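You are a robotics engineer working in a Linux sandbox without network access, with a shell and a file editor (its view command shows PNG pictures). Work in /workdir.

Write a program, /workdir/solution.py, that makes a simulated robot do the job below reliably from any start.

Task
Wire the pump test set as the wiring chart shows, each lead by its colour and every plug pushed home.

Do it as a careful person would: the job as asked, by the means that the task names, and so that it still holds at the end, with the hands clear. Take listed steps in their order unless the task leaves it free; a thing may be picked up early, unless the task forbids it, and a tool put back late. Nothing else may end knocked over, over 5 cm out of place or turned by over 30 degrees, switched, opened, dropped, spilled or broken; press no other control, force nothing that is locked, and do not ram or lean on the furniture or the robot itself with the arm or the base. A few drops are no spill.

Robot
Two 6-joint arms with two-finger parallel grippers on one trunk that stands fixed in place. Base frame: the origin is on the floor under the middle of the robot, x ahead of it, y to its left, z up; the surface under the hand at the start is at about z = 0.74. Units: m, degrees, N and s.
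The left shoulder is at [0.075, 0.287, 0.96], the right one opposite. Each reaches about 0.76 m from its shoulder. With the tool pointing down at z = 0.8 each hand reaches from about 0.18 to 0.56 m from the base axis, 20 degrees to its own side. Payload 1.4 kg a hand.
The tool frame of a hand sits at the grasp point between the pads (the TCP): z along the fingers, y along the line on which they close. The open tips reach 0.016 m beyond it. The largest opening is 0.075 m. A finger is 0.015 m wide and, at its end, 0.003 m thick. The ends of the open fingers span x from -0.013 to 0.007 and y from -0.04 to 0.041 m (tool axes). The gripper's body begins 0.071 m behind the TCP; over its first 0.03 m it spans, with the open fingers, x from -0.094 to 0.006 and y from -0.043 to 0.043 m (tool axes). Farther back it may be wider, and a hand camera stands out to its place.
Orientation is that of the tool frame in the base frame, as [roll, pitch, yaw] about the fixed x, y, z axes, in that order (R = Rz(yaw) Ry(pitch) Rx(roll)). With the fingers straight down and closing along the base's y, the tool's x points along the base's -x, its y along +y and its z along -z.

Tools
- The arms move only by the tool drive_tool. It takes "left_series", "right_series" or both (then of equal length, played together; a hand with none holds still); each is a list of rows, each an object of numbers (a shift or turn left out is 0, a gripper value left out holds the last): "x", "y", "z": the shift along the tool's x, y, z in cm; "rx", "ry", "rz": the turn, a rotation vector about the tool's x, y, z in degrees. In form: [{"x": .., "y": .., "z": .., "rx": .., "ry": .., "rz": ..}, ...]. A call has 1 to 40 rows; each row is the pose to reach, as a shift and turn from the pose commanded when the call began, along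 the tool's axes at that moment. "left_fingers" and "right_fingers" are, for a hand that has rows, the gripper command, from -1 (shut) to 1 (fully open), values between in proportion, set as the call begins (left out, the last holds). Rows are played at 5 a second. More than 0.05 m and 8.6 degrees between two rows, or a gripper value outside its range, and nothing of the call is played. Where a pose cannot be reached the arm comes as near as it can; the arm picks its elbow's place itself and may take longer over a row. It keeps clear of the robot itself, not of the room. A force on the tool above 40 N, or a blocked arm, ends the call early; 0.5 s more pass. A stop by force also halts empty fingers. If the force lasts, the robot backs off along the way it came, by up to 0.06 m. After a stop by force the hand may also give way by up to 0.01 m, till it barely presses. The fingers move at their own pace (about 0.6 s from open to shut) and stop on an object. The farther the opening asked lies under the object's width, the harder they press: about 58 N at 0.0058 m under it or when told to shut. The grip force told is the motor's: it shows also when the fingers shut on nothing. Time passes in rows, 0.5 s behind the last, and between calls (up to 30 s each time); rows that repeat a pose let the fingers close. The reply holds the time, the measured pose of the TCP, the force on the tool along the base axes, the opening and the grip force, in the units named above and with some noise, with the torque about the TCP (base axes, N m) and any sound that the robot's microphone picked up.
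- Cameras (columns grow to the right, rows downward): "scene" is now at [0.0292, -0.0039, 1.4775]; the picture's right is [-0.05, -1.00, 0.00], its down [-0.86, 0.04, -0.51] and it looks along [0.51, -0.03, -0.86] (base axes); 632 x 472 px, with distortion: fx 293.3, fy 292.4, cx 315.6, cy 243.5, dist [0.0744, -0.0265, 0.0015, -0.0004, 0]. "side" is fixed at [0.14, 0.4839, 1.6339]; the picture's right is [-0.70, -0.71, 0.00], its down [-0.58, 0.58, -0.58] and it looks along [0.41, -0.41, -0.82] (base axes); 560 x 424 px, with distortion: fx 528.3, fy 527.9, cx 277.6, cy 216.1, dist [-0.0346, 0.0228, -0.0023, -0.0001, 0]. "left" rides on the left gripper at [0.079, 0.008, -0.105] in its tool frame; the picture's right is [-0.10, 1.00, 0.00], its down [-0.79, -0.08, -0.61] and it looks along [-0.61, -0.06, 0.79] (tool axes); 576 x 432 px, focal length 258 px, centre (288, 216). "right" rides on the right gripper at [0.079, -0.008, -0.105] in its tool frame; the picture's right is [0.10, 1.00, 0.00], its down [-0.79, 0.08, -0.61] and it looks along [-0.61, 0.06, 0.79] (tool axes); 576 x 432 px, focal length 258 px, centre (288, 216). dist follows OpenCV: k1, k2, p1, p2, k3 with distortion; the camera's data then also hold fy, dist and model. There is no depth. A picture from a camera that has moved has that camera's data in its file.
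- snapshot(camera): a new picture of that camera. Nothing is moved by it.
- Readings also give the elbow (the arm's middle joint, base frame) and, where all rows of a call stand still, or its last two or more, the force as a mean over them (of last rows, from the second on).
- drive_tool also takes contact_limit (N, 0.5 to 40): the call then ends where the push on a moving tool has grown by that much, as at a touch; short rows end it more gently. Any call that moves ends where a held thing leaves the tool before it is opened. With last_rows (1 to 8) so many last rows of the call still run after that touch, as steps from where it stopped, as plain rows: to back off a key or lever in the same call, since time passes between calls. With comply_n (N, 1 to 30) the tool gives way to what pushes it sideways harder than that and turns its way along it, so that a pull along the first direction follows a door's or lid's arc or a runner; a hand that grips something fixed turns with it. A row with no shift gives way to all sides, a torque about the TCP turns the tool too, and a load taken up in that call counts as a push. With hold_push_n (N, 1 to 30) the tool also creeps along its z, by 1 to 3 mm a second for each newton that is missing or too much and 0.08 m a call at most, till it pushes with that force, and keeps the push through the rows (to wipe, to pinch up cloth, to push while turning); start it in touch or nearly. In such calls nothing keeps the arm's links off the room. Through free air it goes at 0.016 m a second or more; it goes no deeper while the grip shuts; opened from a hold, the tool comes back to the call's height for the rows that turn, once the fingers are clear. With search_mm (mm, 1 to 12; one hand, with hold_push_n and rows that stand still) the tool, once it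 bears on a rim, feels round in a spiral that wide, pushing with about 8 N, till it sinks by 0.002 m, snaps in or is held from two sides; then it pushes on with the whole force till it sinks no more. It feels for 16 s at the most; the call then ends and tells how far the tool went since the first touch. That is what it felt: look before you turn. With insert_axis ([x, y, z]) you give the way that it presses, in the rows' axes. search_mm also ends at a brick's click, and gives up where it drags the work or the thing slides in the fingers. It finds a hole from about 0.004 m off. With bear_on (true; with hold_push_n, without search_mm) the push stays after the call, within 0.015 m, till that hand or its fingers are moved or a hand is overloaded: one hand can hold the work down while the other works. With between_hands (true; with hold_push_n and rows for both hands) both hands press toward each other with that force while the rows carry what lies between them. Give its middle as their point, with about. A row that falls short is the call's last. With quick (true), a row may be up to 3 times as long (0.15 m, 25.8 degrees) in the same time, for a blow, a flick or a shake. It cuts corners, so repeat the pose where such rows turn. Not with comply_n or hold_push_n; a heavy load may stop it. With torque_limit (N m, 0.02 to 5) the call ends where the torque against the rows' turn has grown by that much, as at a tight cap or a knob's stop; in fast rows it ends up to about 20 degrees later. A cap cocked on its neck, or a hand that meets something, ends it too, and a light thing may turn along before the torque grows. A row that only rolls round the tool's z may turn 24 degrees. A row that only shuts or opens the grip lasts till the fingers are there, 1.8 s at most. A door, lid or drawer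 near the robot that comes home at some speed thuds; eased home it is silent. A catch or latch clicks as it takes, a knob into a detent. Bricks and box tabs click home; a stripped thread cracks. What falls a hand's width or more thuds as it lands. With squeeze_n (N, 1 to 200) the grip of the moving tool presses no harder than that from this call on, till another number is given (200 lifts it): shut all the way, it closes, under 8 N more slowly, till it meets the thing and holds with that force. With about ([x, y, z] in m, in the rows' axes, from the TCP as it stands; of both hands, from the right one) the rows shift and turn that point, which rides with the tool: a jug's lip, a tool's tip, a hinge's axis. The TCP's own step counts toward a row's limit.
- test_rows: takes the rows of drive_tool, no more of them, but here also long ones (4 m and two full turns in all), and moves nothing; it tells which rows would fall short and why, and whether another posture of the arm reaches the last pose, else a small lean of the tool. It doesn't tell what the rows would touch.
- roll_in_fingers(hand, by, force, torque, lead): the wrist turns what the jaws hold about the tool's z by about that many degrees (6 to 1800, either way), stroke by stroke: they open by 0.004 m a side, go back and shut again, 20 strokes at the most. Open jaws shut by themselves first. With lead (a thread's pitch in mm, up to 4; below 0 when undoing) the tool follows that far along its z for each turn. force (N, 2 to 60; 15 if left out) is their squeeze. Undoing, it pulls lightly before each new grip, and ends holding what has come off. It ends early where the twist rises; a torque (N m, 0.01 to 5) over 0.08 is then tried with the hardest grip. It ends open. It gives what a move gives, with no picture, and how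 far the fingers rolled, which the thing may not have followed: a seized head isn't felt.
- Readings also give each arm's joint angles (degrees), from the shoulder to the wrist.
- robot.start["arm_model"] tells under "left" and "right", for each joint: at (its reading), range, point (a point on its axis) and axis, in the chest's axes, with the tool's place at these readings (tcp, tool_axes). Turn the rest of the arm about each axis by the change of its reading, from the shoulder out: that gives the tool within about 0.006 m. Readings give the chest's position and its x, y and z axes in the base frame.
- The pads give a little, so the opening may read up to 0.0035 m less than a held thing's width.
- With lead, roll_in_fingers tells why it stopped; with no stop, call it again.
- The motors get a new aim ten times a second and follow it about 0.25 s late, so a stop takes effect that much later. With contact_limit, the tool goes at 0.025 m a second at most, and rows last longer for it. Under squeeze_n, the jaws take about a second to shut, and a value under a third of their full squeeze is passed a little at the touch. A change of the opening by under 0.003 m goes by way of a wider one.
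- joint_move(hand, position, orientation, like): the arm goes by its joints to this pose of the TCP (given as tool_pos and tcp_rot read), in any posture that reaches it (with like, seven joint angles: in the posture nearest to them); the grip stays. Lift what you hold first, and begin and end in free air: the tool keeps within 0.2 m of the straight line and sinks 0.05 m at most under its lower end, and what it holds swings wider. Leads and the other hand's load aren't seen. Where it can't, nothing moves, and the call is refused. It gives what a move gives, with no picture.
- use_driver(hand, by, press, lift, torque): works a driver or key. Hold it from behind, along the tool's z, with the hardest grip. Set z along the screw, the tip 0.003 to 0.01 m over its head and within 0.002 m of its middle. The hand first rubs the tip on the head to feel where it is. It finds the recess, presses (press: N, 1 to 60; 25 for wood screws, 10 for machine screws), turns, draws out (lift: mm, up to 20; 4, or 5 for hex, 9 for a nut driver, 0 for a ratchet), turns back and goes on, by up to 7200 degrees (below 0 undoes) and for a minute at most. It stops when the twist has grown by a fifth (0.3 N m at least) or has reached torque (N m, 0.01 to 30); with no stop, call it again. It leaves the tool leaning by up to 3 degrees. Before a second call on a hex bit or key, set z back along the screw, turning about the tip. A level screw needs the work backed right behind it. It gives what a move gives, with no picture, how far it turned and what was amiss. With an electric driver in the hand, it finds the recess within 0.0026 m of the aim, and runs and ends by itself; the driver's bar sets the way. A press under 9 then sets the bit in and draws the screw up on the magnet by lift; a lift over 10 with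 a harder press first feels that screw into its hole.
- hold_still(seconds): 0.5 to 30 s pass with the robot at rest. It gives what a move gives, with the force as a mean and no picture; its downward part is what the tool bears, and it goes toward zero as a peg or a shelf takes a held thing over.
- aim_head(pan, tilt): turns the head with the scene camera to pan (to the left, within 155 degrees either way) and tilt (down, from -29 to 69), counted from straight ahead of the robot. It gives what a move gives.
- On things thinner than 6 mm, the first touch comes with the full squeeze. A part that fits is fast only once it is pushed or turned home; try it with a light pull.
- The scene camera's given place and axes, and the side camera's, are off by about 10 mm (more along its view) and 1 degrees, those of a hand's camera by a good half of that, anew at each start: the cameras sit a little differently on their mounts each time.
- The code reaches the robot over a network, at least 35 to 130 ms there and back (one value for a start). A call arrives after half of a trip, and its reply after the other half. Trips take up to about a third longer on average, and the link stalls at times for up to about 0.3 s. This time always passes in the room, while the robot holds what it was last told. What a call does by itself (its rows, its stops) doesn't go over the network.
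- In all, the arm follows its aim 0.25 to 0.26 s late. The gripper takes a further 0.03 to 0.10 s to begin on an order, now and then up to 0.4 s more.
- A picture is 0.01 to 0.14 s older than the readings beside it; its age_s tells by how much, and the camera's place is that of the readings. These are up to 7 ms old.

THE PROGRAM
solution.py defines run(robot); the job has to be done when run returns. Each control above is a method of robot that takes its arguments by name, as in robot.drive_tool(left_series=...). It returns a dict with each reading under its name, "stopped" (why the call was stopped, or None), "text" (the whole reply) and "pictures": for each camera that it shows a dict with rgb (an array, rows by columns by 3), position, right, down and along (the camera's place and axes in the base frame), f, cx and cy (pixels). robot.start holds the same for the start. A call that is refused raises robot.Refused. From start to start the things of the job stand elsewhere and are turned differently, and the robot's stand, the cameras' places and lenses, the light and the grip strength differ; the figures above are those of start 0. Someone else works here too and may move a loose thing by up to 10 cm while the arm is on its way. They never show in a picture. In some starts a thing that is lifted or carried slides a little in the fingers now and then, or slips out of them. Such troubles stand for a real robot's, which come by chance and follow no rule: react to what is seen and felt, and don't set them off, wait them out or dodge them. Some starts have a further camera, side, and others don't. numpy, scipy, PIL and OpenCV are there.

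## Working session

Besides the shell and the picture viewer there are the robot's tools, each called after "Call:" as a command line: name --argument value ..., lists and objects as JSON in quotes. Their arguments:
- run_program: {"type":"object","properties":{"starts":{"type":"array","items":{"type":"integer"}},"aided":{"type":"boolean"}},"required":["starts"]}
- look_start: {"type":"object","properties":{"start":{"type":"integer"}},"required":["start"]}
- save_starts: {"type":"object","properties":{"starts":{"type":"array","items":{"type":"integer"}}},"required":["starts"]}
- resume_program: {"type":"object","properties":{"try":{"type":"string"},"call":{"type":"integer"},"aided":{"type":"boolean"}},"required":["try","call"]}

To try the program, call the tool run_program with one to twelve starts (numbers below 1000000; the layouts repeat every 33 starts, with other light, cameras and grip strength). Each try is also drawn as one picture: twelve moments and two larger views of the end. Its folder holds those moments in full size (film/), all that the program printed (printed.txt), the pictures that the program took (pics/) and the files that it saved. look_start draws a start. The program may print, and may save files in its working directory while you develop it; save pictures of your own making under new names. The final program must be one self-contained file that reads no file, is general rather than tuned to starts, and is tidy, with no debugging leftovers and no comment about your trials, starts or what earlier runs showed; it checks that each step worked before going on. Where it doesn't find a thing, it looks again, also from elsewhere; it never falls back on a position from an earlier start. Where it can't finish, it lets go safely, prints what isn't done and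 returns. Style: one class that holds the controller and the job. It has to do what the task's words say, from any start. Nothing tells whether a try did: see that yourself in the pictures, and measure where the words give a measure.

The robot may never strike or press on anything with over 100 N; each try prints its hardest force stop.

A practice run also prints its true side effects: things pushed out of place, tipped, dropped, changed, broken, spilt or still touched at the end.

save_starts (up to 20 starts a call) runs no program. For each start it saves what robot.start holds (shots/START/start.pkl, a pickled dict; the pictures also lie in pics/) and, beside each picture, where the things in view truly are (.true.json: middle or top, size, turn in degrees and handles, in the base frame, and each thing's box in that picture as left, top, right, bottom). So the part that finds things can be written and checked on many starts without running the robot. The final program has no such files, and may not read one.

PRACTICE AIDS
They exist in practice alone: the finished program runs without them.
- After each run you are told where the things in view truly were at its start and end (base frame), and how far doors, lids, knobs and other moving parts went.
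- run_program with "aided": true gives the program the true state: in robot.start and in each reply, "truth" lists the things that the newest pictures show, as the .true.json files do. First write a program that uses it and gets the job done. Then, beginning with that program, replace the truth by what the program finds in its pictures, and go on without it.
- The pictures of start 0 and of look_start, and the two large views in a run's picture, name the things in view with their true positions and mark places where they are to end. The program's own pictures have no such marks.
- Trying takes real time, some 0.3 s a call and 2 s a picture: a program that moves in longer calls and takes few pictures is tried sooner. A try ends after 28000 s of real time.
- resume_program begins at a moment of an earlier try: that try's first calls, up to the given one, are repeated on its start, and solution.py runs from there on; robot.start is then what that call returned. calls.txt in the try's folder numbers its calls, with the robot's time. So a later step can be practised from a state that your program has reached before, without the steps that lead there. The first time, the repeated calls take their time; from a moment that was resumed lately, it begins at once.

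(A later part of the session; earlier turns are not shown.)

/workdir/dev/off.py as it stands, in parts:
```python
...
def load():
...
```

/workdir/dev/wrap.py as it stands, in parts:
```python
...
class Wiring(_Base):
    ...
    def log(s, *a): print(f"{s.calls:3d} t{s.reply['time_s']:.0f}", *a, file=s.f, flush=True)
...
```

```bash
cd /workdir; cat src/p4_plugs.py; cat dev/rv.py dev/sheet.py dev/off.py
```

```text
    # ------------------------------------------------------------------ plugs

    @staticmethod
    def off_wood(view):
        """How each pixel's chroma differs from that of the bench."""
        if view.wood is None:
            pixels = project(view, BENCH[40::8, 60:-60:8])
            view.wood = np.median(sample(view.chroma, pixels)[sample(view.free, pixels) > 0.9], axis=0)
        return view.chroma - view.wood

    def tint(self, view, colour):
        """How much each pixel has a lead's colour: 0 on the bench, about 1 on the lead."""
        angle, strength = TINTS[colour]
        axes = frame(yaw=angle)[:2, :2].astype(np.float32) / strength
        along, across = np.moveaxis(self.off_wood(view) @ axes, 2, 0)
        too_strong = ramp(cv2.dilate(along, np.ones((5, 5))), 2.1, 2.7)
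        stray = np.maximum(np.abs(across) - 0.17 / strength, 0)
        return (np.clip(along - 1.5 * stray, -0.3, 1.3) * (1 - too_strong)).astype(np.float32)

    def cues(self, view, colour):
        """Each pixel's tint, and how a sharp edge runs there as cosine and sine of twice its angle."""
        if view.grain is None:
            tones = np.log(view.rgb + 5)
            tones = cv2.GaussianBlur(tones, (0, 0), 0.5) - cv2.GaussianBlur(tones, (0, 0), 3)
            dx, dy = (cv2.Scharr(tones, -1, *order) / 32 for order in ((1, 0), (0, 1)))
            tensor = np.stack([dx * dx - dy * dy, 2 * dx * dy, dx * dx + dy * dy], axis=2)
            tensor = cv2.GaussianBlur(tensor.mean(axis=3), (0, 0), 0.6)
            view.grain = tensor[..., :2] / (tensor[..., 2:] + FAINT_EDGE ** 2)
        return np.dstack([self.tint(view, colour), view.grain])

    def plug_edges(self, view, pose):
        """The pieces of a plug's edges in sight, and for each the side (if any) where it ends."""
        eye, hulls, pieces, owners = carry(inv(pose), view.eye[:3, 3]), [], [], []
        for part, (count, *ends) in enumerate(PLUG_PARTS):
            angles = (np.arange(count) + 0.5) * 2 * np.pi / count
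            ring = np.c_[np.zeros(count), np.cos(angles), np.sin(angles)]
            front, rear = (ring * radius + [x, 0, 0] for x, radius in ends)
            outward = np.cross(np.roll(front, -1, axis=0) - front, front - rear)
            facing = np.sum(outward * (eye - front), axis=1) > 0
            lines = [np.stack([front, rear], 1)[facing ^ np.roll(facing, 1) | facing & (part == 0)]]
            for rim, shown in ((front, eye[0] > front[0, 0]), (rear, eye[0] < rear[0, 0])):
                lines.append(np.stack([rim, np.roll(rim, -1, axis=0)], 1)[(facing | shown) & (part < 2)])
            lines = np.vstack(lines)
            lengths = norm(np.diff(project(view, carry(pose, lines)), axis=1), axis=2)[:, 0]
            for (start, end), cuts in zip(lines, 1 + np.minimum(lengths // 3, 12)):
                points = start + np.arange(cuts + 1)[:, None] * (end - start) / cuts
                pieces += zip(points, points[1:])
                owners += [part] * int(cuts)
            pixels = project(view, carry(pose, np.r_[front, rear])).astype(np.float32)
            hulls.append(cv2.convexHull(pixels)[:, 0])
        edges, hidden, covered = np.swapaxes(pieces, 0, 1), False, False
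        pixels, normals = self.edge_pixels(view, pose, edges)
        spots = np.array([pixels - 0.2 * normals, pixels + 0.2 * normals])
        for part, hull in enumerate(hulls):
            legs, rays = np.roll(hull, -1, axis=0) - hull, spots[:, :, None] - hull
            inside = np.all(legs[:, 0] * rays[..., 1] > legs[:, 1] * rays[..., 0], axis=2)
            nearer = np.subtract(owners, part) * (eye[0] - edges[0, :, 0]) > 0
            hidden, covered = hidden | inside.all(axis=0) & nearer, covered | inside
        return edges[:, ~hidden], (1.0 * covered[0] - covered[1])[~hidden]

    def plug_marks(self, view, poses):
        """Where the edges of a plug lie in the picture, at poses that are near the first."""
        edges, sides = self.plug_edges(view, poses[0])
        start, end = (project(view, points @ poses[:, :3, :3].swapaxes(1, 2) + poses[:, None, :3, 3])
                      for points in edges)
        lengths = norm(end - start, axis=2) + 1e-6
        dx, dy = np.moveaxis(end - start, 2, 0) / lengths
        crosswise = edges[0, :, 0] == edges[1, :, 0]
        return Record(pixels=(start + end) / 2, lengths=lengths * (1 + 1.5 * crosswise), rim=sides != 0,
                      outward=np.dstack([dy, -dx]) * sides[:, None],
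                      grain=np.dstack([dy * dy - dx * dx, -2 * dx * dy]))

    def likeness(self, view, cues, poses):
        """For each pose, how well sharp edges and how well the tint show a plug there."""
        marks = self.plug_marks(view, poses)
        inner, outer = (np.minimum(sample(cues, marks.pixels + step * marks.outward)[..., 0], 0.8)
                        for step in (-2, 2))
        values = np.array([np.sum(sample(cues, marks.pixels)[..., 1:] * marks.grain, axis=2),
                           np.clip((inner - outer) / 0.4, -1, 1)])
        lengths = np.array([marks.lengths, marks.lengths * marks.rim])
        seen = lengths * sample(view.free, marks.pixels)
        return np.sum(values * seen, axis=2) / np.maximum(seen.sum(axis=2), 0.8 * lengths.sum(axis=2))

    def sweep_plug(self, view, cues, pose, across):
        """Shift a plug across the line of sight to where it fits best: (score, pose)."""
        marks = self.plug_marks(view, pose[None])
        scale = (middle(pose) - view.eye[:3, 3]) @ view.eye[:3, 2] / view.focal
        pixels, lengths, reach = marks.pixels[0], marks.lengths[0], int(min(across / scale, 80))
        low = np.floor(pixels.min(axis=0)) - 3
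        columns, rows = np.minimum(pixels.max(axis=0) - low + 4, 200).astype(int)
        template = np.zeros((rows, columns, 3), np.float32)
        stamps = [(0, np.c_[0 * lengths, marks.grain[0]] / lengths.sum())]
        stamps += [(step, np.outer(marks.rim, [-0.3 * step, 0, 0]) / (lengths @ marks.rim))
                   for step in (-2, 2)]
        for step, values in stamps:
            u, v = np.minimum(pixels + step * marks.outward[0] - low, 199).round().astype(int).T
            np.add.at(template, (v, u), values * lengths[:, None])
        window = np.dstack(np.meshgrid(*(np.arange(-reach, size + reach) for size in (columns, rows))))
        scores = cv2.matchTemplate(sample(cues, window + low) * sample(view.free, window + low)[..., None],
                                   template, cv2.TM_CCORR)
        _, score, _, spot = cv2.minMaxLoc(scores)
        return score, frame(view.eye[:3, :2] @ np.subtract(spot, reach) * scale) @ pose

    def refine_plug(self, view, cues, guess, known, cov):
        """Climb from a guess to the likeliest pose of a plug that is known roughly."""
        pivot, dice = frame((-BODY, 0, 0)), np.random.default_rng(0)
        sight = carry(inv(guess @ pivot), view.eye[:3, 3])
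        spread = doubt(0.7, 3)
        spread[:3, :3] += np.outer(sight, sight) * 0.04 ** 2
        spread, best = inv(inv(spread) + inv(cov)), untwist(inv(known @ pivot) @ guess @ pivot)
        for _ in range(6):
            steps = np.r_[[best], dice.multivariate_normal(best, spread, 300)]
            poses = np.tile(np.eye(4), (len(steps), 1, 1))
            poses[:, :3, :3], poses[:, :3, 3] = Rotation.from_rotvec(steps[:, 3:]).as_matrix(), steps[:, :3]
            poses = known @ pivot @ poses @ inv(pivot)
            sharp, tinted = self.likeness(view, cues, poses)
            scores = sharp + tinted / 2 - 0.01 * np.sum(steps @ inv(cov) * steps, axis=1)
            top = np.argsort(-scores)[:20]
            best, away = steps[top[0]], steps[top] - steps[top[0]]
            spread = away.T @ away / len(top) + spread / 20
        return Record(pose=poses[top[0]], sharp=sharp[top[0]], tinted=tinted[top[0]], score=scores[top[0]],
                      clear=(sharp + tinted)[top[0]])

    def match_plug(self, view, cues, known, cov, turns, depths, across):
        """Search for a plug round a pose: turned, nearer or farther, and shifted in the picture."""
        pivot, guesses = frame((-BODY / 2, 0, 0)), []
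        sight = (known @ pivot)[:3, 3] - view.eye[:3, 3]
        for turn, depth in product(turns, depths):
            pose = frame(sight * depth) @ known @ pivot @ turn @ inv(pivot)
            score, pose = self.sweep_plug(view, cues, pose, across)
            step = untwist(inv(known @ pivot) @ pose @ pivot)
            guesses.append((score - 0.01 * step @ inv(cov + doubt(2, 2)) @ step, pose))
        guesses.sort(key=lambda guess: -guess[0])
        return max((self.refine_plug(view, cues, pose, known, cov) for _, pose in guesses[:2]),
                   key=lambda found: found.score)

    @staticmethod
    def bench_pixels(view):
        """Where a view shows each cell of the bench, and which of them it shows well."""
        pixels = project(view, BENCH)
        return pixels, (sample(view.free, pixels) > 0.9) & (norm(BENCH - view.eye[:3, 3], axis=2) < 0.33)

    def thick_spots(self, view, tint):
        """Places on the bench where the colour lies wider than a cable and no wider than a plug."""
        pixels, shown = self.bench_pixels(view)
        shown &= sample(tint, pixels) > 0.4
        places, pixels, spots = BENCH[shown][:30000], pixels[shown][:30000], []
        if not len(places):
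            return spots
        scale = view.focal / ((places - view.eye[:3, 3]) @ view.eye[:3, 2])
        circle = np.array(arc(0, 0, 1, 1, 0, 337.5)) * scale[:, None, None]
        inner, outer = (np.minimum(sample(tint, pixels[:, None] + circle * radius), 1)
                        for radius in (0.004, 0.016))
        scores = np.sort(inner)[:, :8].mean(axis=1) - np.sort(outer)[:, 6]
        while scores.max() > 0.25 and len(spots) < 4:
            spots.append(places[np.argmax(scores)])
            scores[norm(places - spots[-1], axis=1) < 0.024] = 0
        return spots

    def find_plugs(self, view, colour):
        """The loose plugs of a colour that a view shows."""
        cues, plugs = self.cues(view, colour), []
        for spot in self.thick_spots(view, cues[..., 0]):
            tries = [self.sweep_plug(view, cues, frame(spot, yaw) @ frame((BODY / 2, 0, 0)), 0.012)
                     for yaw in range(0, 360, 12)]
            pose = max(tries, key=lambda item: item[0])[1]
            known = frame((*pose[:2, 3], spot[2]), heading(pose))
            found = self.refine_plug(view, cues, pose, known, doubt((12, 12, 4), (2, 3, 12)))
            plugs.append(Record(colour=colour, clear=found.clear,
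                                pose=frame(found.pose[:3, 3], heading(found.pose))))
        return plugs

    def follow_plug(self, hand, plug, across, least):
        """Find a plug again from close by; if it isn't there, it is struck off the list."""
        view, steps = self.look(hand), np.linspace(-1, 1, 5)
        turns = [frame(yaw=yaw) for yaw in np.arange(-700 * across, 700 * across + 2, 4)]
        cov = doubt((600 * across, 600 * across, 2 + 120 * across), (4, 4, 500 * across))
        found = self.match_plug(view, self.cues(view, plug.colour), plug.pose, cov, turns,
                                steps * 4.5 * across, across)
        self.debug4 = view, found
        if found.clear < least:
            self.plugs = [other for other in self.plugs if other is not plug]
            self.ghosts.append(plug)
            raise Setback(f"the {plug.colour} plug is not where it was")
        centre = middle(found.pose)
        plug.pose = frame(centre, heading(found.pose)) @ frame((BODY / 2, 0, 0))

    def follow_grip(self, view, colour, grip):
        """See how a held plug sits in the fingers now."""
        turns = [frame(tilt=tilt) for tilt in range(-16, 17, 4)]
        found = self.match_plug(view, self.cues(view, colour), view.tool @ grip,
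                                doubt((3, 0.4, 2), (2, 3.5, 1.2)),
                                turns, (-0.05, 0, 0.05), 0.008)
        self.debug4 = view, found
        return inv(view.tool) @ found.pose if found.sharp > 0.3 else grip
"""python3 dev/rv.py run ncols scale n1 n2 ... -> v/a.png of the raw pictures"""
import sys,glob,os,re,cv2,numpy as np; sys.path.insert(0,'/workdir/dev')
from sheet import sheet
def picfile(run,n):
    ms=sorted(int(os.path.basename(f)[1:-7]) for f in glob.glob(f'/workdir/runs/{run}/m*.pickle'))
    ps=sorted([f for f in glob.glob(f'/workdir/runs/{run}/pics/*.png') if re.search(r'/0*[1-9]\d*_(left|right)',f)],key=lambda f:int(os.path.basename(f).split('_')[0]))
    return ps[ms.index(n)]
if __name__=='__main__':
    run,nc,sc=sys.argv[1],int(sys.argv[2]),float(sys.argv[3]); ns=[int(a) for a in sys.argv[4:]]
    sheet([np.clip((cv2.imread(picfile(run,n))/255)**.8*265,0,255).astype(np.uint8) for n in ns],'/workdir/v/a.png',nc,sc,ns)
import sys, cv2, numpy as np, pickle
def load(f):
    if f.endswith('.pkl'): return pickle.load(open(f,'rb'))['pic']['rgb'][...,::-1].copy()
    return cv2.imread(f)
def sheet(ims,out,n=3,sc=1.0,labels=None):
    ims=[cv2.resize(i,None,fx=sc,fy=sc,interpolation=cv2.INTER_CUBIC if sc>=1 else cv2.INTER_AREA) for i in ims]
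    H=max(i.shape[0] for i in ims); W=max(i.shape[1] for i in ims)
    o=np.zeros((H*((len(ims)+n-1)//n),W*min(n,len(ims)),3),np.uint8)
    for k,i in enumerate(ims):
        if labels: cv2.putText(i,str(labels[k]),(3,14),0,0.5,(0,255,0),1)
        o[k//n*H:k//n*H+i.shape[0],k%n*W:k%n*W+i.shape[1]]=i
    cv2.imwrite(out,o)
if __name__=='__main__':
    out,n,sc=sys.argv[1],int(sys.argv[2]),float(sys.argv[3]); fs=sys.argv[4:]
    sheet([load(f) for f in fs],out,n,sc,[f.split('/')[-1] for f in fs])
"""offline harness"""
import sys,glob,pickle,time,re,os,types; sys.path.insert(0,'/workdir/dev')
import numpy as np, cv2
from sheet import sheet
np.set_printoptions(precision=4,suppress=True,linewidth=170)
def load():
    code=''.join(open(p).read() for p in sorted(glob.glob('/workdir/src/p*.py')))
    open('/workdir/v/gen.py','w').write(code)
    g={}; exec(compile(code,'/workdir/v/gen.py','exec'),g)
    class W(g['Wiring']):
        def __init__(s,st): super().__init__(types.SimpleNamespace(start=st))
        def view(s,f):
            d=pickle.load(open(f,'rb')); h=os.path.basename(f).split('_')[1]; s.reply=d['read']
            v=s.make_view(h,d['pic'],s.gap(h)); v.truth=d['snap'].get('truth'); return v
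    g['W']=W; return g
def start(s): return pickle.load(open(f'/workdir/shots/{s%33}/start.pkl','rb'))
def overlay(v,dbg,box=None,sc=3,gam=0.7):
    px,n,r,found,vis,sw=dbg
    if box is None:
        lo=np.clip(px.min(0)-12,0,[560,420]).astype(int); hi=np.clip(px.max(0)+12,lo+8,[576,432]).astype(int); box=(*lo,*hi)
    im=np.clip((v.rgb[...,::-1]/255)**gam*270,0,255).astype(np.uint8)
    z=cv2.resize(im[box[1]:box[3],box[0]:box[2]],None,fx=sc,fy=sc,interpolation=cv2.INTER_CUBIC)
    for p,nn,rr,f,vv in zip(px,n,r,found,vis):
        q=tuple(((p-box[:2]+.5)*sc).astype(int)); 
        cv2.circle(z,q,1,(0,255,0) if f and abs(rr)<.9 else (0,0,255) if vv else (255,128,0),-1)
    return z
def runview(w,run,n):
    d=pickle.load(open(f'/workdir/runs/{run}/m{n:03d}.pickle','rb')); h=d['hand']; w.reply=d['read']; w.state=d['state']; w.arms[h].mount=d['mount']
    ms=sorted(glob.glob(f'/workdir/runs/{run}/m*.pickle'),key=lambda f:int(os.path.basename(f)[1:-7])); k=[int(os.path.basename(f)[1:-7]) for f in ms].index(n)
    ps=sorted([f for f in glob.glob(f'/workdir/runs/{run}/pics/*.png') if re.search(r'/0*[1-9]\d*_(left|right)',f)],key=lambda f:int(os.path.basename(f).split('_')[0]))
    assert h in ps[k]; pic=dict(d['pic'],rgb=cv2.imread(ps[k])[...,::-1].copy())
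    v=w.make_view(h,pic,w.gap(h)); v.truth=d['truth']; v.stage=d['stage']; return v
```

```bash
cd /workdir; sed -n '/def insert/,/def holding/p' old/src_021/p5_job.py | head -70; python3 - <<'E'
import pickle,glob
d=pickle.load(open('/workdir/runs/022_start0/m223.pickle','rb'))
for t in d['truth']: 
    if 'brown' in t['name'] or 'ocket' in t['name'] or 'ontroller' in t['name']: print(t)
print(d['read'])
E
```

```text
    def insertion_roll(self, hand, socket):
        """The best roll about the pin for pushing a plug home with this hand, and its cost."""
        options, grasp = [], self.grasp_pose(0, 0, TILT)
        for roll in np.array([0, -10, -20, -30, 10]) * SIDE[hand]:
            home = self.socket_pose(socket) @ frame(roll=roll)
            angles, margin = self.inverse(hand, home @ grasp)
            pressed = self.pressing(hand, angles, inv(grasp)[:3, 3], 30 * home[:3, 0])
            margin = min(margin, self.margin(hand, pressed) + 3,
                         self.inverse(hand, raised(home @ grasp, 0.03, 0.05), angles)[1])
            options.append((abs(roll) / 5 + max(0, 12 - margin) + 100 * (margin < 3), roll))
        return min(options)

    def plan(self, plug, socket):
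        """The cheapest way to take a plug to a socket: hand, grasp, and whether to lay it down first."""
        rolls = {hand: self.insertion_roll(hand, socket) for hand in HANDS}
        points, options = self.hand_points(PICK_GAP), []
        for hand, tilt, roll, turn in product(HANDS, (TILT, 10), (0, -8, 8, -15, 15, -22, 22),
                                              (0, -15, 15, 180)):
            direct = tilt == TILT and turn != 180 and rolls[hand][0] < 100
            cost = abs(roll) / 4 + abs(roll / 10) ** 2 + min(abs(turn), 20) / 4
            options.append(Record(hand=hand, direct=direct, turn=turn, tilt=tilt, lean=roll, roll=rolls[hand][1],
                                  cost=cost + (rolls[hand][0] if direct else 25)))
        best = None
        for option in sorted(options, key=lambda option: option.cost):
            if best and best.cost <= option.cost:
                break
            option.grasp = self.grasp_pose(option.turn, option.lean, option.tilt)
            poses = [raised(frame((*plug.pose[:2, 3], TABLE + PLUG_RADIUS), heading(plug.pose)) @ option.grasp, height)
                     for height in (0, 0.02, 0.04, 0.06)]
            option.room = self.clearances(poses, points).min()
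            if option.room > 0.003:
                option.margin = min(self.inverse(option.hand, pose)[1] for pose in poses[::3])
                option.cost += max(0, 12 - option.room * 1000) + max(0, 10 - option.margin)
                if option.margin > 2 and (not best or option.cost < best.cost):
                    best = option
        return best

    def next_job(self):
        """Choose a plug, its socket and a plan, or give None.

        A lead that is begun is finished first. Leads near the boxes come before the others, whose
        loops would cover them. Of two ends, the one whose move draws the lead along comes first,
        since a lead that is pushed bows out over the edge of the bench.
        """
        ranked = []
        for colour in CHART:
            plugs = sorted((plug for plug in self.plugs if plug.colour == colour),
                           key=lambda plug: plug.pose[1, 3])
            sockets = sorted(self.open_sockets(colour), key=lambda socket: self.socket_pose(socket)[1, 3])
            for plug, socket in zip(plugs, sockets) if len(plugs) == len(sockets) else ():
                rank = socket.trouble - 1000 * (len(sockets) == 1) / (1 + socket.trouble / 10) ** 2
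                rank -= 300 * max(other.pose[0, 3] for other in plugs)
                span = max(norm((self.socket_pose(socket) - other.pose)[:2, 3]) for other in plugs)
                ranked.append((rank + 200 * max(0, 0.42 - span), plug, socket))
        best = None
        for rank, plug, socket in sorted(ranked, key=lambda item: item[0]):
            if best and best[0] <= rank:
                break
            plan = self.plan(plug, socket)
            if plan and (not best or rank + plan.cost / 3 < best[0]):
                best = rank + plan.cost / 3, plug, socket, plan
        return best and best[1:]

    # ------------------------------------------------------------------ handling

    def land(self, hand):
        """Lower the hand until its fingertips rest on the bench."""
        pose = self.pose(hand)
        drop = self.fingertip_level(pose, self.gap(hand)) - TABLE + 0.002
        for _ in range(9):
{'name': 'brown patch lead', 'centre': [0.364, -0.133, 0.756], 'corners': [[0.404, -0.313, 0.746], [0.435, 0.003, 0.787], [0.367, -0.014, 0.775], [0.404, -0.313, 0.746]], 'top_z': 0.787}
{'name': 'brown plug', 'centre': [0.463, 0.002, 0.787], 'size': [0.014, 0.014, 0.058], 'yaw': -92.0, 'tilt': 89, 'foot_top_z': [0.778, 0.797]}
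{'stopped': None, 'text': "time_s: 379.3\nleft_tool_pos: [0.2613, 0.3935, 0.9753]\nleft_tcp_rot: [-179.7, 0.9, -179.7]\nleft_force: [0.5, -0.8, -0.1]\nleft_wrist_torque: [-0.01, -0.01, -0.01]\nleft_finger_gap: 0.0752\nleft_finger_force: 0.0\nleft_joint angles: [-21.3, -2.7, 0.0, 108.2, 73.8, 89.4, -21.1]\nleft_elbow: [0.0681, 0.302, 1.2225]\nright_tool_pos: [0.4599, 0.0014, 0.7983]\nright_tcp_rot: [176.8, 34.6, 175.6]\nright_force: [-3.1, -1.9, 0.7]\nright_wrist_torque: [0.0, -0.04, -0.05]\nright_finger_gap: 0.0118\nright_finger_force: 58.3\nright_joint angles: [41.0, 43.0, 0.0, 91.1, 17.8, 111.4, 39.0]\nright_elbow: [0.2067, -0.1708, 1.1534]\nright joints allow a turn about the tool's z of: [80.0, -160.0]\nchest position: [0.0001, -0.0002, 0.9602]\nchest axes: [[1.0, 0.0, 0.0], [0.0, 1.0, 0.0], [0.0, 0.0, 1.0]]\nhead pan, tilt: [-3.0, 59.2]", 'time_s': 379.3, 'left_tool_pos': [0.2613, 0.3935, 0.9753], 'left_tcp_rot': [-179.7, 0.9, -179.7], 'left_force': [0.5, -0.8, -0.1], 'left_wrist_torque': [-0.01, -0.01, -0.01], 'left_finger_gap': 0.0752, 'left_finger_force': 0.0, 'left_joint angles': [-21.3, -2.7, 0.0, 108.2, 73.8, 89.4, -21.1], 'left_elbow': [0.0681, 0.302, 1.2225], 'right_tool_pos': [0.4599, 0.0014, 0.7983], 'right_tcp_rot': [176.8, 34.6, 175.6], 'right_force': [-3.1, -1.9, 0.7], 'right_wrist_torque': [0.0, -0.04, -0.05], 'right_finger_gap': 0.0118, 'right_finger_force': 58.3, 'right_joint angles': [41.0, 43.0, 0.0, 91.1, 17.8, 111.4, 39.0], 'right_elbow': [0.2067, -0.1708, 1.1534], "right joints allow a turn about the tool's z of": [80.0, -160.0], 'chest position': [0.0001, -0.0002, 0.9602], 'chest axes': [[1.0, 0.0, 0.0], [0.0, 1.0, 0.0], [0.0, 0.0, 1.0]], 'head pan, tilt': [-3.0, 59.2]}
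```

```bash
cd /workdir/runs; for s in 0 1 2 3; do echo == $s; awk '/JOB/{if(j!="")print j, "tries",n, r; j=$4" "$5" "$(NF-6)" "$(NF-5)" "$(NF-2)" "$(NF-1); n=0; r=""} /depth before/{n++} /snap/{r=r" SNAP"} />>/{r=r" "$6" "$7" "$8" "$9" "$10} END{print j,"tries",n,r}' 022_start$s/log.txt | grep -v "draw" | cut -c1-110; done
```

```text
== 0
('brown', 0) right direct lean=-8 roll=0 tries 5  brown plug did not go
('black', 0) left direct lean=0 roll=0 tries 5  black plug did not go
('yellow', 0) right direct lean=0 roll=0 tries 5  yellow plug did not go
('black', 0) left direct lean=0 roll=0 tries 1  SNAP
('black', 'last') left direct lean=0 roll=0 tries 0  black plug sits badly in
('black', 'last') left direct lean=0 roll=0 tries 0  black plug sits badly in
('black', 'last') left direct lean=0 roll=0 tries 0  black plug sits badly in
('black', 'last') left direct lean=0 roll=0 tries 0  black plug sits badly in
('red', 0) left direct lean=0 roll=0 tries 3  SNAP
('red', 'last') left direct lean=0 roll=0 tries 0  red plug sits badly in
('red', 'last') left direct lean=0 roll=0 tries 3  SNAP
('black', 'last') left direct lean=0 roll=0 tries 0 
('brown', 0) right direct lean=0 roll=0 tries 0  brown plug sits badly in
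('blue', 0) right direct lean=0 roll=0 tries 3  SNAP
('blue', 'last') right direct lean=0 roll=0 tries 1  SNAP
('yellow', 0) right direct lean=0 roll=0 tries 5  yellow plug did not go
('black', 'last') left direct lean=0 roll=0 tries 0  black plug sits badly in
('yellow', 0) right direct lean=0 roll=0 tries 5  yellow plug did not go
('brown', 0) right direct lean=0 roll=0 tries 0  brown plug sits badly in
('yellow', 1) right direct lean=0 roll=0 tries 3  SNAP
('yellow', 'last') right direct lean=0 roll=0 tries 5  yellow plug did not go
('yellow', 'last') left direct lean=0 roll=0 tries 0  bench was not felt. 
('yellow', 'last') left direct lean=0 roll=0 tries 0  bench was not felt. 
('yellow', 'last') left direct lean=0 roll=0 tries 0  bench was not felt. 
('yellow', 'last') left direct lean=0 roll=0 tries 0  bench was not felt. 
('yellow', 'last') left direct lean=0 roll=0 tries 0  bench was not felt. 
('black', 'last') left direct lean=0 roll=0 tries 0  black plug sits badly in
('yellow', 'last') left direct lean=0 roll=0 tries 3  SNAP
('brown', 1) right direct lean=0 roll=0 tries 3  SNAP
('brown', 'last') right direct lean=0 roll=0 tries 0  brown plug sits badly in
('brown', 'last') right direct lean=0 roll=0 tries 0  CONTROLLER panel was not recognised.
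('brown', 'last') right direct lean=0 roll=0 tries 0  brown plug sits badly in
('brown', 'last') left direct lean=0 roll=0 tries 0  bench was not felt. 
('brown', 'last') left direct lean=0 roll=0 tries 0  bench was not felt. 
('brown', 'last') left direct lean=0 roll=0 tries 0  bench was not felt. 
('brown', 'last') left direct lean=0 roll=0 tries 0  bench was not felt. 
('black', 'last') left direct lean=0 roll=0 tries 0  black plug sits badly in
('brown', 'last') left direct lean=0 roll=0 tries 5  brown plug did not go
('black', 'last') left direct lean=0 roll=0 tries 0  black plug sits badly in
== 1
('brown', 0) right direct lean=-8 roll=0 tries 0  brown plug is not where
('black', 0) left direct lean=0 roll=0 tries 0  black plug is not where
('yellow', 0) right direct lean=0 roll=0 tries 5  yellow plug did not go
('red', 0) left direct lean=0 roll=0 tries 5  red plug did not go
('brown', 0) right direct lean=0 roll=0 tries 0  brown plug sits badly in
('black', 0) left direct lean=0 roll=0 tries 1  SNAP
('black', 'last') left direct lean=0 roll=0 tries 5  black plug did not go
('black', 'last') left direct lean=0 roll=0 tries 1  SNAP
('blue', 0) right direct lean=0 roll=0 tries 3  SNAP
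('blue', 'last') right direct lean=0 roll=0 tries 5  blue plug did not go
('blue', 'last') right direct lean=0 roll=0 tries 3  SNAP
('red', 0) left direct lean=0 roll=0 tries 1  SNAP
('red', 'last') left direct lean=0 roll=0 tries 5  red plug did not go
('red', 'last') left direct lean=0 roll=0 tries 5  red plug did not go
('red', 'last') left direct lean=0 roll=0 tries 5  red plug did not go
('red', 'last') left direct lean=0 roll=0 tries 5  red plug did not go
('red', 'last') left direct lean=0 roll=0 tries 3  SNAP
('yellow', 0) right direct lean=0 roll=0 tries 0 
('yellow', 0) right direct lean=0 roll=0 tries 5  yellow plug did not go
('yellow', 1) right direct lean=0 roll=0 tries 1  SNAP
('yellow', 'last') left direct lean=0 roll=0 tries 0  fingers did not come down
('yellow', 'last') left direct lean=0 roll=0 tries 0  fingers did not come down
('yellow', 'last') left direct lean=0 roll=0 tries 0  fingers did not come down
('yellow', 'last') left direct lean=0 roll=0 tries 0  fingers did not come down
('yellow', 'last') left direct lean=0 roll=0 tries 0  fingers did not come down
('yellow', 'last') left direct lean=0 roll=0 tries 0  fingers did not come down
('brown', 0) right direct lean=0 roll=0 tries 0  brown plug is not where
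('yellow', 'last') left direct lean=0 roll=0 tries 1  SNAP
('brown', 1) right lay lean=0 roll=0 tries 0 
('brown', 0) left lay lean=0 roll=0 tries 0  brown plug is not where
('brown', 1) right lay lean=0 roll=0 tries 0  move of the right hand
('brown', 0) left lay lean=0 roll=0 tries 0  brown plug is not where
('brown', 1) right lay lean=0 roll=0 tries 0  brown plug is not where
('brown', 0) left lay lean=0 roll=0 tries 0  brown plug is not where
('brown', 1) right lay lean=0 roll=0 tries 0 
('brown', 0) left lay lean=0 roll=0 tries 0  brown plug is not where
== 2
('black', 0) left direct lean=0 roll=0 tries 3  SNAP
('black', 'last') left direct lean=0 roll=0 tries 3  SNAP
('brown', 0) right direct lean=0 roll=0 tries 5  brown plug did not go
('yellow', 0) right direct lean=0 roll=0 tries 1  SNAP
('yellow', 'last') right direct lean=0 roll=0 tries 3  SNAP
('red', 0) left direct lean=0 roll=0 tries 5  red plug did not go
('blue', 0) right direct lean=0 roll=0 tries 1  SNAP
('blue', 'last') right direct lean=0 roll=0 tries 1  SNAP
('brown', 0) right direct lean=0 roll=0 tries 1  SNAP
('brown', 'last') right direct lean=0 roll=0 tries 0  brown plug is not where
('brown', 'last') right direct lean=0 roll=0 tries 0  brown plug is not where
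('brown', 'last') right direct lean=0 roll=0 tries 0  brown plug is not where
('brown', 'last') right direct lean=0 roll=0 tries 0  brown plug is not where
('brown', 'last') right direct lean=0 roll=0 tries 0  brown plug is not where
('brown', 'last') right direct lean=0 roll=0 tries 0  brown plug is not where
('red', 0) left direct lean=0 roll=0 tries 3  SNAP
('red', 'last') left direct lean=0 roll=0 tries 5  red plug did not go
('red', 'last') left direct lean=0 roll=0 tries 5  red plug did not go
('red', 'last') left direct lean=0 roll=0 tries 5  red plug did not go
('red', 'last') left direct lean=0 roll=0 tries 5  red plug did not go
('red', 'last') left direct lean=0 roll=0 tries 5  red plug did not go
('red', 'last') left direct lean=0 roll=0 tries 5  red plug did not go
('red', 'last') left direct lean=0 roll=0 tries 1  SNAP
('brown', 'last') right direct lean=0 roll=0 tries 0  brown plug is not where
('brown', 'last') right direct lean=0 roll=0 tries 0  brown plug is not where
('brown', 'last') right direct lean=0 roll=0 tries 0  brown plug is not where
== 3
('yellow', 0) right direct lean=-8 roll=0 tries 1  SNAP
('yellow', 'last') right direct lean=0 roll=0 tries 3  SNAP
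('brown', 0) right direct lean=-8 roll=0 tries 0  brown plug is not where
('red', 0) left direct lean=0 roll=0 tries 0  red plug sits badly in
('black', 0) left direct lean=0 roll=0 tries 3  SNAP
('black', 'last') left direct lean=0 roll=0 tries 0  black plug sits badly in
('black', 'last') left direct lean=0 roll=0 tries 5  black plug did not go
('black', 'last') left direct lean=0 roll=0 tries 3  SNAP
('blue', 0) right direct lean=0 roll=0 tries 5  blue plug did not go
('brown', 0) right direct lean=0 roll=0 tries 0  brown plug is not where
('red', 0) left direct lean=0 roll=0 tries 0  red plug is not where
('blue', 0) right direct lean=0 roll=0 tries 3  SNAP
('blue', 'last') right direct lean=0 roll=0 tries 1  SNAP
('brown', 0) right direct lean=0 roll=0 tries 0  brown plug is not where
('brown', 1) right direct lean=0 roll=0 tries 0  brown plug is not where
('red', 0) left direct lean=0 roll=0 tries 1  SNAP
('red', 'last') left direct lean=0 roll=0 tries 1  SNAP
('brown', 0) right direct lean=0 roll=0 tries 1  SNAP
('brown', 'last') right direct lean=8 roll=0 tries 0  MOTOR panel was not recognised.
('brown', 'last') right direct lean=0 roll=0 tries 3  SNAP
```

```bash
cd /workdir; cat > dev/ins.py <<'E'
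import re,sys,glob,numpy as np,pickle
np.set_printoptions(precision=1,suppress=True,linewidth=200)
def nums(s): return [float(x) for x in re.findall(r'-?\d+\.?\d*(?:e-?\d+)?',s)]
OFF={('CONT','P+'):.09,('CONT','P-'):.05,('CONT','U'):-.01,('CONT','V'):-.05,('CONT','W'):-.09,('ARRA','+'):.281,('ARRA','_'):.239,('MOTO','V'):-.228,('MOTO','W'):-.27,('MOTO','U'):-.312}
def rows(run):
    L=open(f'/workdir/runs/{run}/log.txt').read().split('\n'); out=[]
    for l in L:
        if ' boxes ' in l:
            b=nums(l.split('boxes')[1].split(']')[0]); face=min((.46,.51),key=lambda f:abs(f-b[3])); c=min((.01,-.04,-.09),key=lambda f:abs(f-b[4]))
        if 'JOB' in l:
            m=re.search(r'\] (CONT|ARRA|MOTO) (\S+) (\w+)',l); k=0
            if m: sock=np.array([face,c+OFF[m[1],m[2]],.785]); nm=m[1]+m[2]; hand=m[3]; col=l.split("'")[1]
        if ' see ' in l: see=nums(l.split('see')[1])
        if ' pan ' in l: pan=nums(l.split('pan')[1])
        if 'depth before' in l or 'depth felt' in l or 'depth 25' in l or 'depth 32' in l:
            kind=l.split('depth')[1].split()[0]; n=nums(l.split('depth '+kind)[1]); t=(np.array(n[6:9])+[.031,0,0]-sock)*1000 if len(n)>8 else np.full(3,np.nan)
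            if kind=='before': k+=1; out.append(dict(run=run,call=int(l.split()[0]),nm=nm,hand=hand,col=col,k=k,bel=np.array(n[:3]),true=t,see=see,pan=pan,snap=False,sock=sock))
            else: out[-1][kind]=(np.array(n[:3]),t)
        if 'snap' in l and out: out[-1]['snap']=True
    return out
if __name__=='__main__':
  for run in sys.argv[1:]:
    for r in rows(run):
        if r['k'] in (1,3): print(run[-1],r['call'],r['col'][:3],r['nm'],r['hand'][0],r['k'],'bel',r['bel'],'err',r['true']-r['bel'],'felt',r['felt'][1],'p',r['see'][5],'tool',r['see'][6:9],r['see'][9],'SNAP'*r['snap'])
E
python3 dev/ins.py 022_start0 022_start1 022_start2 | cut -c1-150
```

```text
0 226 bro CONTU r 1 bel [-6.3 -0.1  1. ] err [-5.7 -0.9  2. ] felt [ 1.  4. 10.] p -0.9 tool [-14.2, 0.5, 27.7] 0.58 
0 250 bro CONTU r 3 bel [-5.9 -0.8 -4.1] err [-7.1 -0.2  3.1] felt [-2.  1. -1.] p -2.1 tool [-13.0, 0.7, 29.2] 0.55 
0 329 bla CONTP- l 1 bel [-6.8  0.6  0.6] err [-0.2  0.4 -0.6] felt [ 2. -1.  4.] p -1.4 tool [-14.6, -0.3, 24.9] 0.48 
0 349 bla CONTP- l 3 bel [-7.2  0.6 -3.6] err [-7.8 -0.6  2.6] felt [-2. -3.  0.] p 0.0 tool [-17.3, -0.3, 28.7] 0.45 
0 412 yel CONTW r 1 bel [-6.9  0.7 -0.3] err [-4.1 -1.7  2.3] felt [2. 3. 8.] p 0.3 tool [-15.3, 0.3, 26.5] 0.57 
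0 431 yel CONTW r 3 bel [-6.7  0.5 -4.4] err [-6.3  1.5  3.4] felt [ 1.  3. -1.] p 1.7 tool [-16.2, 0.3, 26.5] 0.58 
0 493 bla CONTP- l 1 bel [-7.8  0.1 -0.8] err [-6.2  0.9  2.8] felt [-1.  2.  3.] p 2.3 tool [-18.6, -1.7, 28.5] 0.4 SNAP
0 624 red CONTP+ l 1 bel [-6.8 -0.5 -0.5] err [1.8 0.5 1.5] felt [ 2. -1. -1.] p -1.1 tool [-14.0, -0.6, 23.9] 0.44 
0 640 red CONTP+ l 3 bel [-7.4 -0.8 -4.6] err [ 1.4 -0.2  1.6] felt [13. -1. -1.] p 0.8 tool [-14.0, -0.6, 23.0] 0.47 SNAP
0 689 red ARRA+ l 1 bel [-6.2 -0.3  0.4] err [-3.8 -1.7  3.6] felt [ 1. -1.  3.] p -2.2 tool [-14.8, -0.6, 26.3] 0.47 
0 707 red ARRA+ l 3 bel [-6.7 -0.1 -4.7] err [-4.3 -1.9  3.7] felt [14. -1.  0.] p -0.8 tool [-14.5, -0.8, 25.6] 0.49 SNAP
0 771 blu CONTV r 1 bel [-6.9 -0.5 -0.2] err [-5.1 -0.5  3.2] felt [2. 3. 5.] p 1.3 tool [-16.0, 0.2, 27.2] 0.51 
0 795 blu CONTV r 3 bel [-7.7 -0.3 -4.5] err [-7.3  0.3  4.5] felt [-1.  1.  0.] p -0.6 tool [-16.6, 0.2, 28.6] 0.54 SNAP
0 822 blu MOTOV r 1 bel [-6.9  0.  -0.7] err [ 3.9 -2.  -0.3] felt [19.  0. -1.] p -0.4 tool [-16.7, 0.5, 24.0] 0.44 SNAP
0 846 yel CONTW r 1 bel [-7.  -0.3  0.6] err [-6.  -0.7  3.4] felt [ 1.  2. 10.] p -2.1 tool [-15.6, 0.3, 26.2] 0.58 
0 865 yel CONTW r 3 bel [-7.  -0.5 -4.1] err [-6.   1.5  4.1] felt [2. 5. 2.] p -0.5 tool [-14.5, 0.3, 25.5] 0.56 
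0 957 yel CONTW r 1 bel [-7.4 -0.3  0.7] err [-12.6  -2.7   3.3] felt [-4.  1. 10.] p -8.9 tool [-11.5, 0.4, 31.5] 0.53 
0 979 yel CONTW r 3 bel [-6.5  0.5 -4.1] err [-13.5   1.5   4.1] felt [-2.  4.  5.] p -0.4 tool [-11.0, 1.1, 31.7] 0.53 
0 1096 yel MOTOW r 1 bel [-8.3 -0.4 -0.9] err [-2.7 -1.6  1.9] felt [2. 0. 4.] p -0.1 tool [-18.6, 0.5, 25.7] 0.49 
0 1111 yel MOTOW r 3 bel [-6.1  0.8 -4.1] err [-2.9 -0.8  2.1] felt [14.  0.  0.] p -0.4 tool [-18.9, 0.7, 25.5] 0.5 SNAP
0 1139 yel CONTW r 1 bel [-5.9  0.6  0.1] err [-4.1 -2.6  2.9] felt [2. 5. 4.] p -1.5 tool [-14.4, -0.5, 24.9] 0.52 
0 1156 yel CONTW r 3 bel [-6.5  0.4 -3. ] err [-7.5 -0.4  4. ] felt [-3.  3.  2.] p 0.4 tool [-15.9, -0.0, 26.5] 0.52 
0 1398 yel CONTW l 1 bel [-7.  -0.7  1.2] err [-1.   1.7 -1.2] felt [ 0. -2.  5.] p -0.3 tool [-18.7, -0.3, 28.2] 0.42 
0 1414 yel CONTW l 3 bel [-6.5  0.3 -3.7] err [-3.5 -0.3  1.7] felt [ 4. -1. -1.] p 0.6 tool [-19.1, -0.9, 29.5] 0.5 SNAP
0 1441 bro MOTOU r 1 bel [-6.8 -0.3 -1. ] err [-6.2 -1.7  3. ] felt [ 2. -1.  8.] p -2.8 tool [-18.0, 0.2, 29.1] 0.47 
0 1458 bro MOTOU r 3 bel [-7.8  0.  -3.7] err [-8.2 -1.   4.7] felt [-1. -1.  0.] p -0.9 tool [-19.6, 0.1, 30.4] 0.45 SNAP
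0 1719 bro CONTU l 1 bel [-7.6  0.9  0.4] err [-7.4 -0.9  4.6] felt [0. 1. 7.] p -0.2 tool [-14.4, 0.3, 27.4] 0.43 
0 1737 bro CONTU l 3 bel [-6.2 -0.6 -3.6] err [-8.8 -0.4  5.6] felt [-2.  1.  2.] p 0.5 tool [-14.2, 0.1, 30.2] 0.58 
1 284 yel CONTW r 1 bel [-6.1  0.9  0.1] err [ 0.1 -1.9  0.9] felt [2. 1. 4.] p 1.4 tool [-15.9, 0.6, 25.0] 0.5 
1 302 yel CONTW r 3 bel [-6.3 -0.1 -4.1] err [-1.7  0.1  1.1] felt [2. 4. 1.] p 0.5 tool [-16.6, 0.8, 26.0] 0.54 
1 363 red CONTP+ l 1 bel [-6.2 -0.1  0.3] err [-2.8  0.1  3.7] felt [ 1. -1.  3.] p 2.1 tool [-14.5, -0.4, 25.0] 0.6 
1 379 red CONTP+ l 3 bel [-6.9 -1.1 -3.9] err [-5.1 -0.9  3.9] felt [ 2. -6.  5.] p 0.5 tool [-14.9, -0.7, 26.1] 0.56 
1 473 bla CONTP- l 1 bel [-6.1  0.7  0. ] err [-2.9 -0.7  2. ] felt [ 1. -2.  1.] p 2.9 tool [-18.6, -0.1, 28.8] 0.37 SNAP
1 506 bla ARRA_ l 1 bel [-7.3  0.   0.5] err [-5.7 -1.   3.5] felt [ 2. -2. 11.] p 1.8 tool [-15.0, -1.2, 29.4] 0.54 
1 529 bla ARRA_ l 3 bel [-6.9 -0.3 -4.8] err [-9.1 -2.7  5.8] felt [ 0. -1.  6.] p 2.2 tool [-17.0, -1.4, 32.5] 0.53 
1 597 bla ARRA_ l 1 bel [-5.9  0.   0.3] err [ 1.9  0.  -0.3] felt [13.  0. -1.] p 0.7 tool [-17.1, -0.3, 26.5] 0.39 SNAP
1 622 blu CONTV r 1 bel [-6.2  0.6 -0.8] err [-3.8 -0.6  2.8] felt [ 2. -1.  4.] p 1.3 tool [-16.1, 0.7, 25.6] 0.42 
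1 644 blu CONTV r 3 bel [-6.5 -0.1 -5. ] err [-2.5  0.1  2. ] felt [3. 1. 0.] p 0.6 tool [-15.0, 0.5, 24.4] 0.46 SNAP
1 673 blu MOTOV r 1 bel [-6.6 -0.7 -0.5] err [-1.4 -0.3  1.5] felt [ 3. -1.  2.] p 0.6 tool [-16.8, -0.2, 26.2] 0.39 
1 692 blu MOTOV r 3 bel [-7.6 -0.4 -4.9] err [-1.4 -0.6  0.9] felt [12.  0. -2.] p -3.7 tool [-15.0, 0.6, 28.9] 0.52 
1 749 blu MOTOV r 1 bel [-6.7  0.1  0. ] err [ 1.7 -0.1  0. ] felt [8. 0. 1.] p 1.5 tool [-19.0, 0.1, 25.5] 0.35 
1 769 blu MOTOV r 3 bel [-7.4  0.7 -4.8] err [-2.6 -1.7  1.8] felt [14. -1. -1.] p 0.9 tool [-20.7, -0.3, 31.1] 0.44 SNAP
1 816 red CONTP+ l 1 bel [-7.2 -1.  -0.2] err [0.2 1.  2.2] felt [ 2. -2.  2.] p -0.3 tool [-13.5, -0.7, 24.5] 0.5 SNAP
1 845 red ARRA+ l 1 bel [-6.9 -0.3  0.3] err [-4.1 -1.7 -0.3] felt [ 2. -4.  0.] p 3.7 tool [-17.6, -0.8, 27.1] 0.51 
1 861 red ARRA+ l 3 bel [-7.5 -0.1 -4.1] err [-2.5 -1.9  0.1] felt [ 1. -4. -3.] p 2.8 tool [-17.7, -0.9, 27.7] 0.51 
1 915 red ARRA+ l 1 bel [-6.6 -0.1 -0.8] err [-8.4 -1.9  2.8] felt [-1. -4.  0.] p 1.0 tool [-13.6, -0.8, 26.0] 0.52 
1 934 red ARRA+ l 3 bel [-6.8 -0.7 -4.5] err [-7.2 -1.3  2.5] felt [ 2. -4.  3.] p 2.4 tool [-13.7, -0.8, 25.8] 0.5 
1 988 red ARRA+ l 1 bel [-7.1 -0.7 -0.3] err [-4.9 -1.3  1.3] felt [ 2. -3.  2.] p 2.9 tool [-17.6, -0.4, 27.7] 0.47 
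1 1010 red ARRA+ l 3 bel [-7.3 -0.7 -3.6] err [-3.7 -1.3  0.6] felt [ 2. -1.  4.] p 1.9 tool [-16.7, -0.6, 27.3] 0.48 
1 1065 red ARRA+ l 1 bel [-6.8 -0.1 -0.5] err [-8.2 -2.9  1.5] felt [ 1. -3.  4.] p 3.2 tool [-18.7, -0.4, 29.8] 0.49 
1 1087 red ARRA+ l 3 bel [-7.4  0.1 -4.6] err [-8.6 -2.1  2.6] felt [ 1. -1.  2.] p 2.3 tool [-19.4, -0.7, 31.1] 0.44 
1 1141 red ARRA+ l 1 bel [-7.3  0.5 -0.7] err [-8.7 -1.5  2.7] felt [ 1. -4.  3.] p 2.2 tool [-18.1, -0.4, 29.2] 0.46 
1 1157 red ARRA+ l 3 bel [-7.5  0.3 -4.5] err [-8.5 -0.3  2.5] felt [-2. -3. -2.] p 2.2 tool [-18.9, -0.2, 29.7] 0.43 SNAP
1 1187 yel CONTW r 1 bel [-7.  -0.2 -0. ] err [-6.   0.2  3. ] felt [-1.  2.  8.] p -0.4 tool [-16.1, 1.0, 28.3] 0.55 
1 1205 yel CONTW r 3 bel [-7.6 -0.4 -3.4] err [-7.4 -0.6  4.4] felt [0. 3. 2.] p 0.4 tool [-16.5, 1.0, 29.0] 0.57 
1 1271 yel MOTOW r 1 bel [-7.6 -0.9  0.2] err [ 2.6  0.9 -0.2] felt [14.  0.  0.] p 2.2 tool [-17.7, 0.6, 24.9] 0.42 SNAP
1 1700 yel CONTW l 1 bel [-7.2 -0.6 -0.3] err [-3.8 -0.4  1.3] felt [ 0.  2. -3.] p 0.1 tool [-17.9, -0.3, 28.6] 0.49 SNAP
2 188 bla CONTP- l 1 bel [-6.8 -0.6 -0.7] err [2.8 1.6 1.7] felt [ 2. -3.  2.] p 0.8 tool [-17.6, -0.7, 26.4] 0.46 
2 203 bla CONTP- l 3 bel [-7.3  0.2 -3.8] err [ 1.3 -0.2  1.8] felt [13. -1. -2.] p 0.6 tool [-17.6, -0.7, 26.5] 0.42 SNAP
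2 231 bla ARRA_ l 1 bel [-6.4 -0.6 -0.6] err [1.4 1.6 2.6] felt [ 4.  0. -2.] p 0.7 tool [-14.7, -1.1, 26.5] 0.47 
2 250 bla ARRA_ l 3 bel [-7.2  0.9 -3.6] err [-0.8 -1.9  3.6] felt [15. -1.  0.] p 5.6 tool [-16.3, -0.7, 25.7] 0.5 SNAP
2 284 bro CONTU r 1 bel [-6.8 -0.4  0. ] err [-1.2 -0.6  1. ] felt [1. 0. 5.] p -1.0 tool [-16.7, -0.4, 26.8] 0.5 
2 301 bro CONTU r 3 bel [-6.5  0.6 -3.4] err [-4.5  2.4  3.4] felt [ 1.  3. -1.] p 1.5 tool [-17.6, -0.4, 27.5] 0.52 
2 359 yel CONTW r 1 bel [-7.3  0.  -0.7] err [0.3 0.  0.7] felt [18.  0.  0.] p 1.8 tool [-16.6, -0.3, 25.5] 0.47 SNAP
2 385 yel MOTOW r 1 bel [-6.7 -0.8  0.2] err [-4.3  0.8  1.8] felt [-0.  0.  4.] p -1.7 tool [-15.6, -0.2, 26.6] 0.55 
2 400 yel MOTOW r 3 bel [-6.8 -0.4 -3.7] err [-4.2  0.4  2.7] felt [12.  0. -1.] p 0.2 tool [-15.9, -0.4, 27.7] 0.52 SNAP
2 440 red CONTP+ l 1 bel [-7.2 -1.1 -0.2] err [-3.8  0.1  4.2] felt [-0. -2.  5.] p 2.4 tool [-13.9, -0.8, 24.7] 0.53 
2 461 red CONTP+ l 3 bel [-6.7  0.2 -4.2] err [-3.3 -1.2  3.2] felt [ 2. -6.  2.] p -0.0 tool [-13.2, -0.5, 23.9] 0.54 
2 518 blu CONTV r 1 bel [-6.8 -0.3 -1. ] err [-1.2 -1.7  2. ] felt [2. 0. 2.] p -2.6 tool [-14.5, 0.1, 27.8] 0.56 SNAP
2 545 blu MOTOV r 1 bel [-6.7 -0.3 -0.3] err [-2.3  1.3  2.3] felt [14.  0.  0.] p -0.0 tool [-17.6, -0.2, 25.7] 0.48 SNAP
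2 572 bro CONTU r 1 bel [-6.4  0.3 -0.3] err [0.4 0.7 0.3] felt [14.  0. -1.] p -1.8 tool [-16.4, -0.3, 27.0] 0.49 SNAP
2 735 red CONTP+ l 1 bel [-6.4 -1.1 -0.4] err [-2.6  1.1  3.4] felt [ 2. -1.  6.] p -0.4 tool [-14.0, -0.6, 25.8] 0.54 
2 755 red CONTP+ l 3 bel [-7.6 -1.  -4.4] err [-2.4 -1.   3.4] felt [ 2. -2.  0.] p -1.5 tool [-13.8, -0.5, 25.3] 0.54 SNAP
2 781 red ARRA+ l 1 bel [-6.5 -0.3 -0.7] err [-5.5 -4.7  3.7] felt [ 2. -5.  6.] p -0.8 tool [-14.0, -0.5, 25.5] 0.51 
2 803 red ARRA+ l 3 bel [-6.4 -1.1 -4. ] err [-5.6 -4.9  3. ] felt [ 1. -5.  1.] p -0.3 tool [-14.6, -0.6, 24.6] 0.52 
2 863 red ARRA+ l 1 bel [-7.2 -0.   0.2] err [-3.8 -3.   2.8] felt [ 2. -3.  7.] p 0.3 tool [-13.8, -1.0, 26.2] 0.52 
2 881 red ARRA+ l 3 bel [-7.4 -0.  -4.3] err [-5.6 -6.   4.3] felt [ 2. -6.  0.] p 1.6 tool [-15.7, -0.7, 26.8] 0.52 
2 939 red ARRA+ l 1 bel [-7.8  0.2 -0.3] err [-3.2 -4.2  2.3] felt [ 2. -2.  6.] p -0.4 tool [-13.6, -0.7, 25.1] 0.53 
2 957 red ARRA+ l 3 bel [-7.  -1.  -4.1] err [-5.  -4.   3.1] felt [-1. -4. -2.] p -9.6 tool [-10.6, -1.4, 32.2] 0.54 
2 1018 red ARRA+ l 1 bel [-6.4  0.6 -0.7] err [-2.6 -3.6 -0.3] felt [ 3. -2. -1.] p 3.3 tool [-14.5, -0.4, 24.1] 0.46 
2 1034 red ARRA+ l 3 bel [-6.5 -0.1 -4.3] err [-1.5 -3.9  0.3] felt [ 2. -4. -6.] p 2.8 tool [-14.4, -0.5, 25.7] 0.45 
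2 1085 red ARRA+ l 1 bel [-6.1 -0.3 -0.2] err [-3.9 -4.7  2.2] felt [ 2. -5.  3.] p 1.1 tool [-12.2, -0.6, 23.6] 0.58 
2 1101 red ARRA+ l 3 bel [-6.7 -0.3 -3.7] err [-1.3 -4.7  1.7] felt [ 2. -5. -3.] p 0.4 tool [-11.3, -0.7, 22.1] 0.55 
2 1154 red ARRA+ l 1 bel [-6.5 -0.2  0.3] err [-3.5 -0.8  0.7] felt [ 2. -4.  3.] p 2.5 tool [-14.4, -0.6, 24.7] 0.52 
2 1174 red ARRA+ l 3 bel [-6.5 -0.2 -3.9] err [ 0.5 -0.8 -0.1] felt [12. -2. -2.] p 2.2 tool [-13.8, -0.6, 23.5] 0.5 
2 1233 red ARRA+ l 1 bel [-7.2  0.7 -0.7] err [-3.8 -3.7  1.7] felt [ 2. -2.  1.] p 3.1 tool [-15.1, -0.5, 24.6] 0.48 SNAP
```

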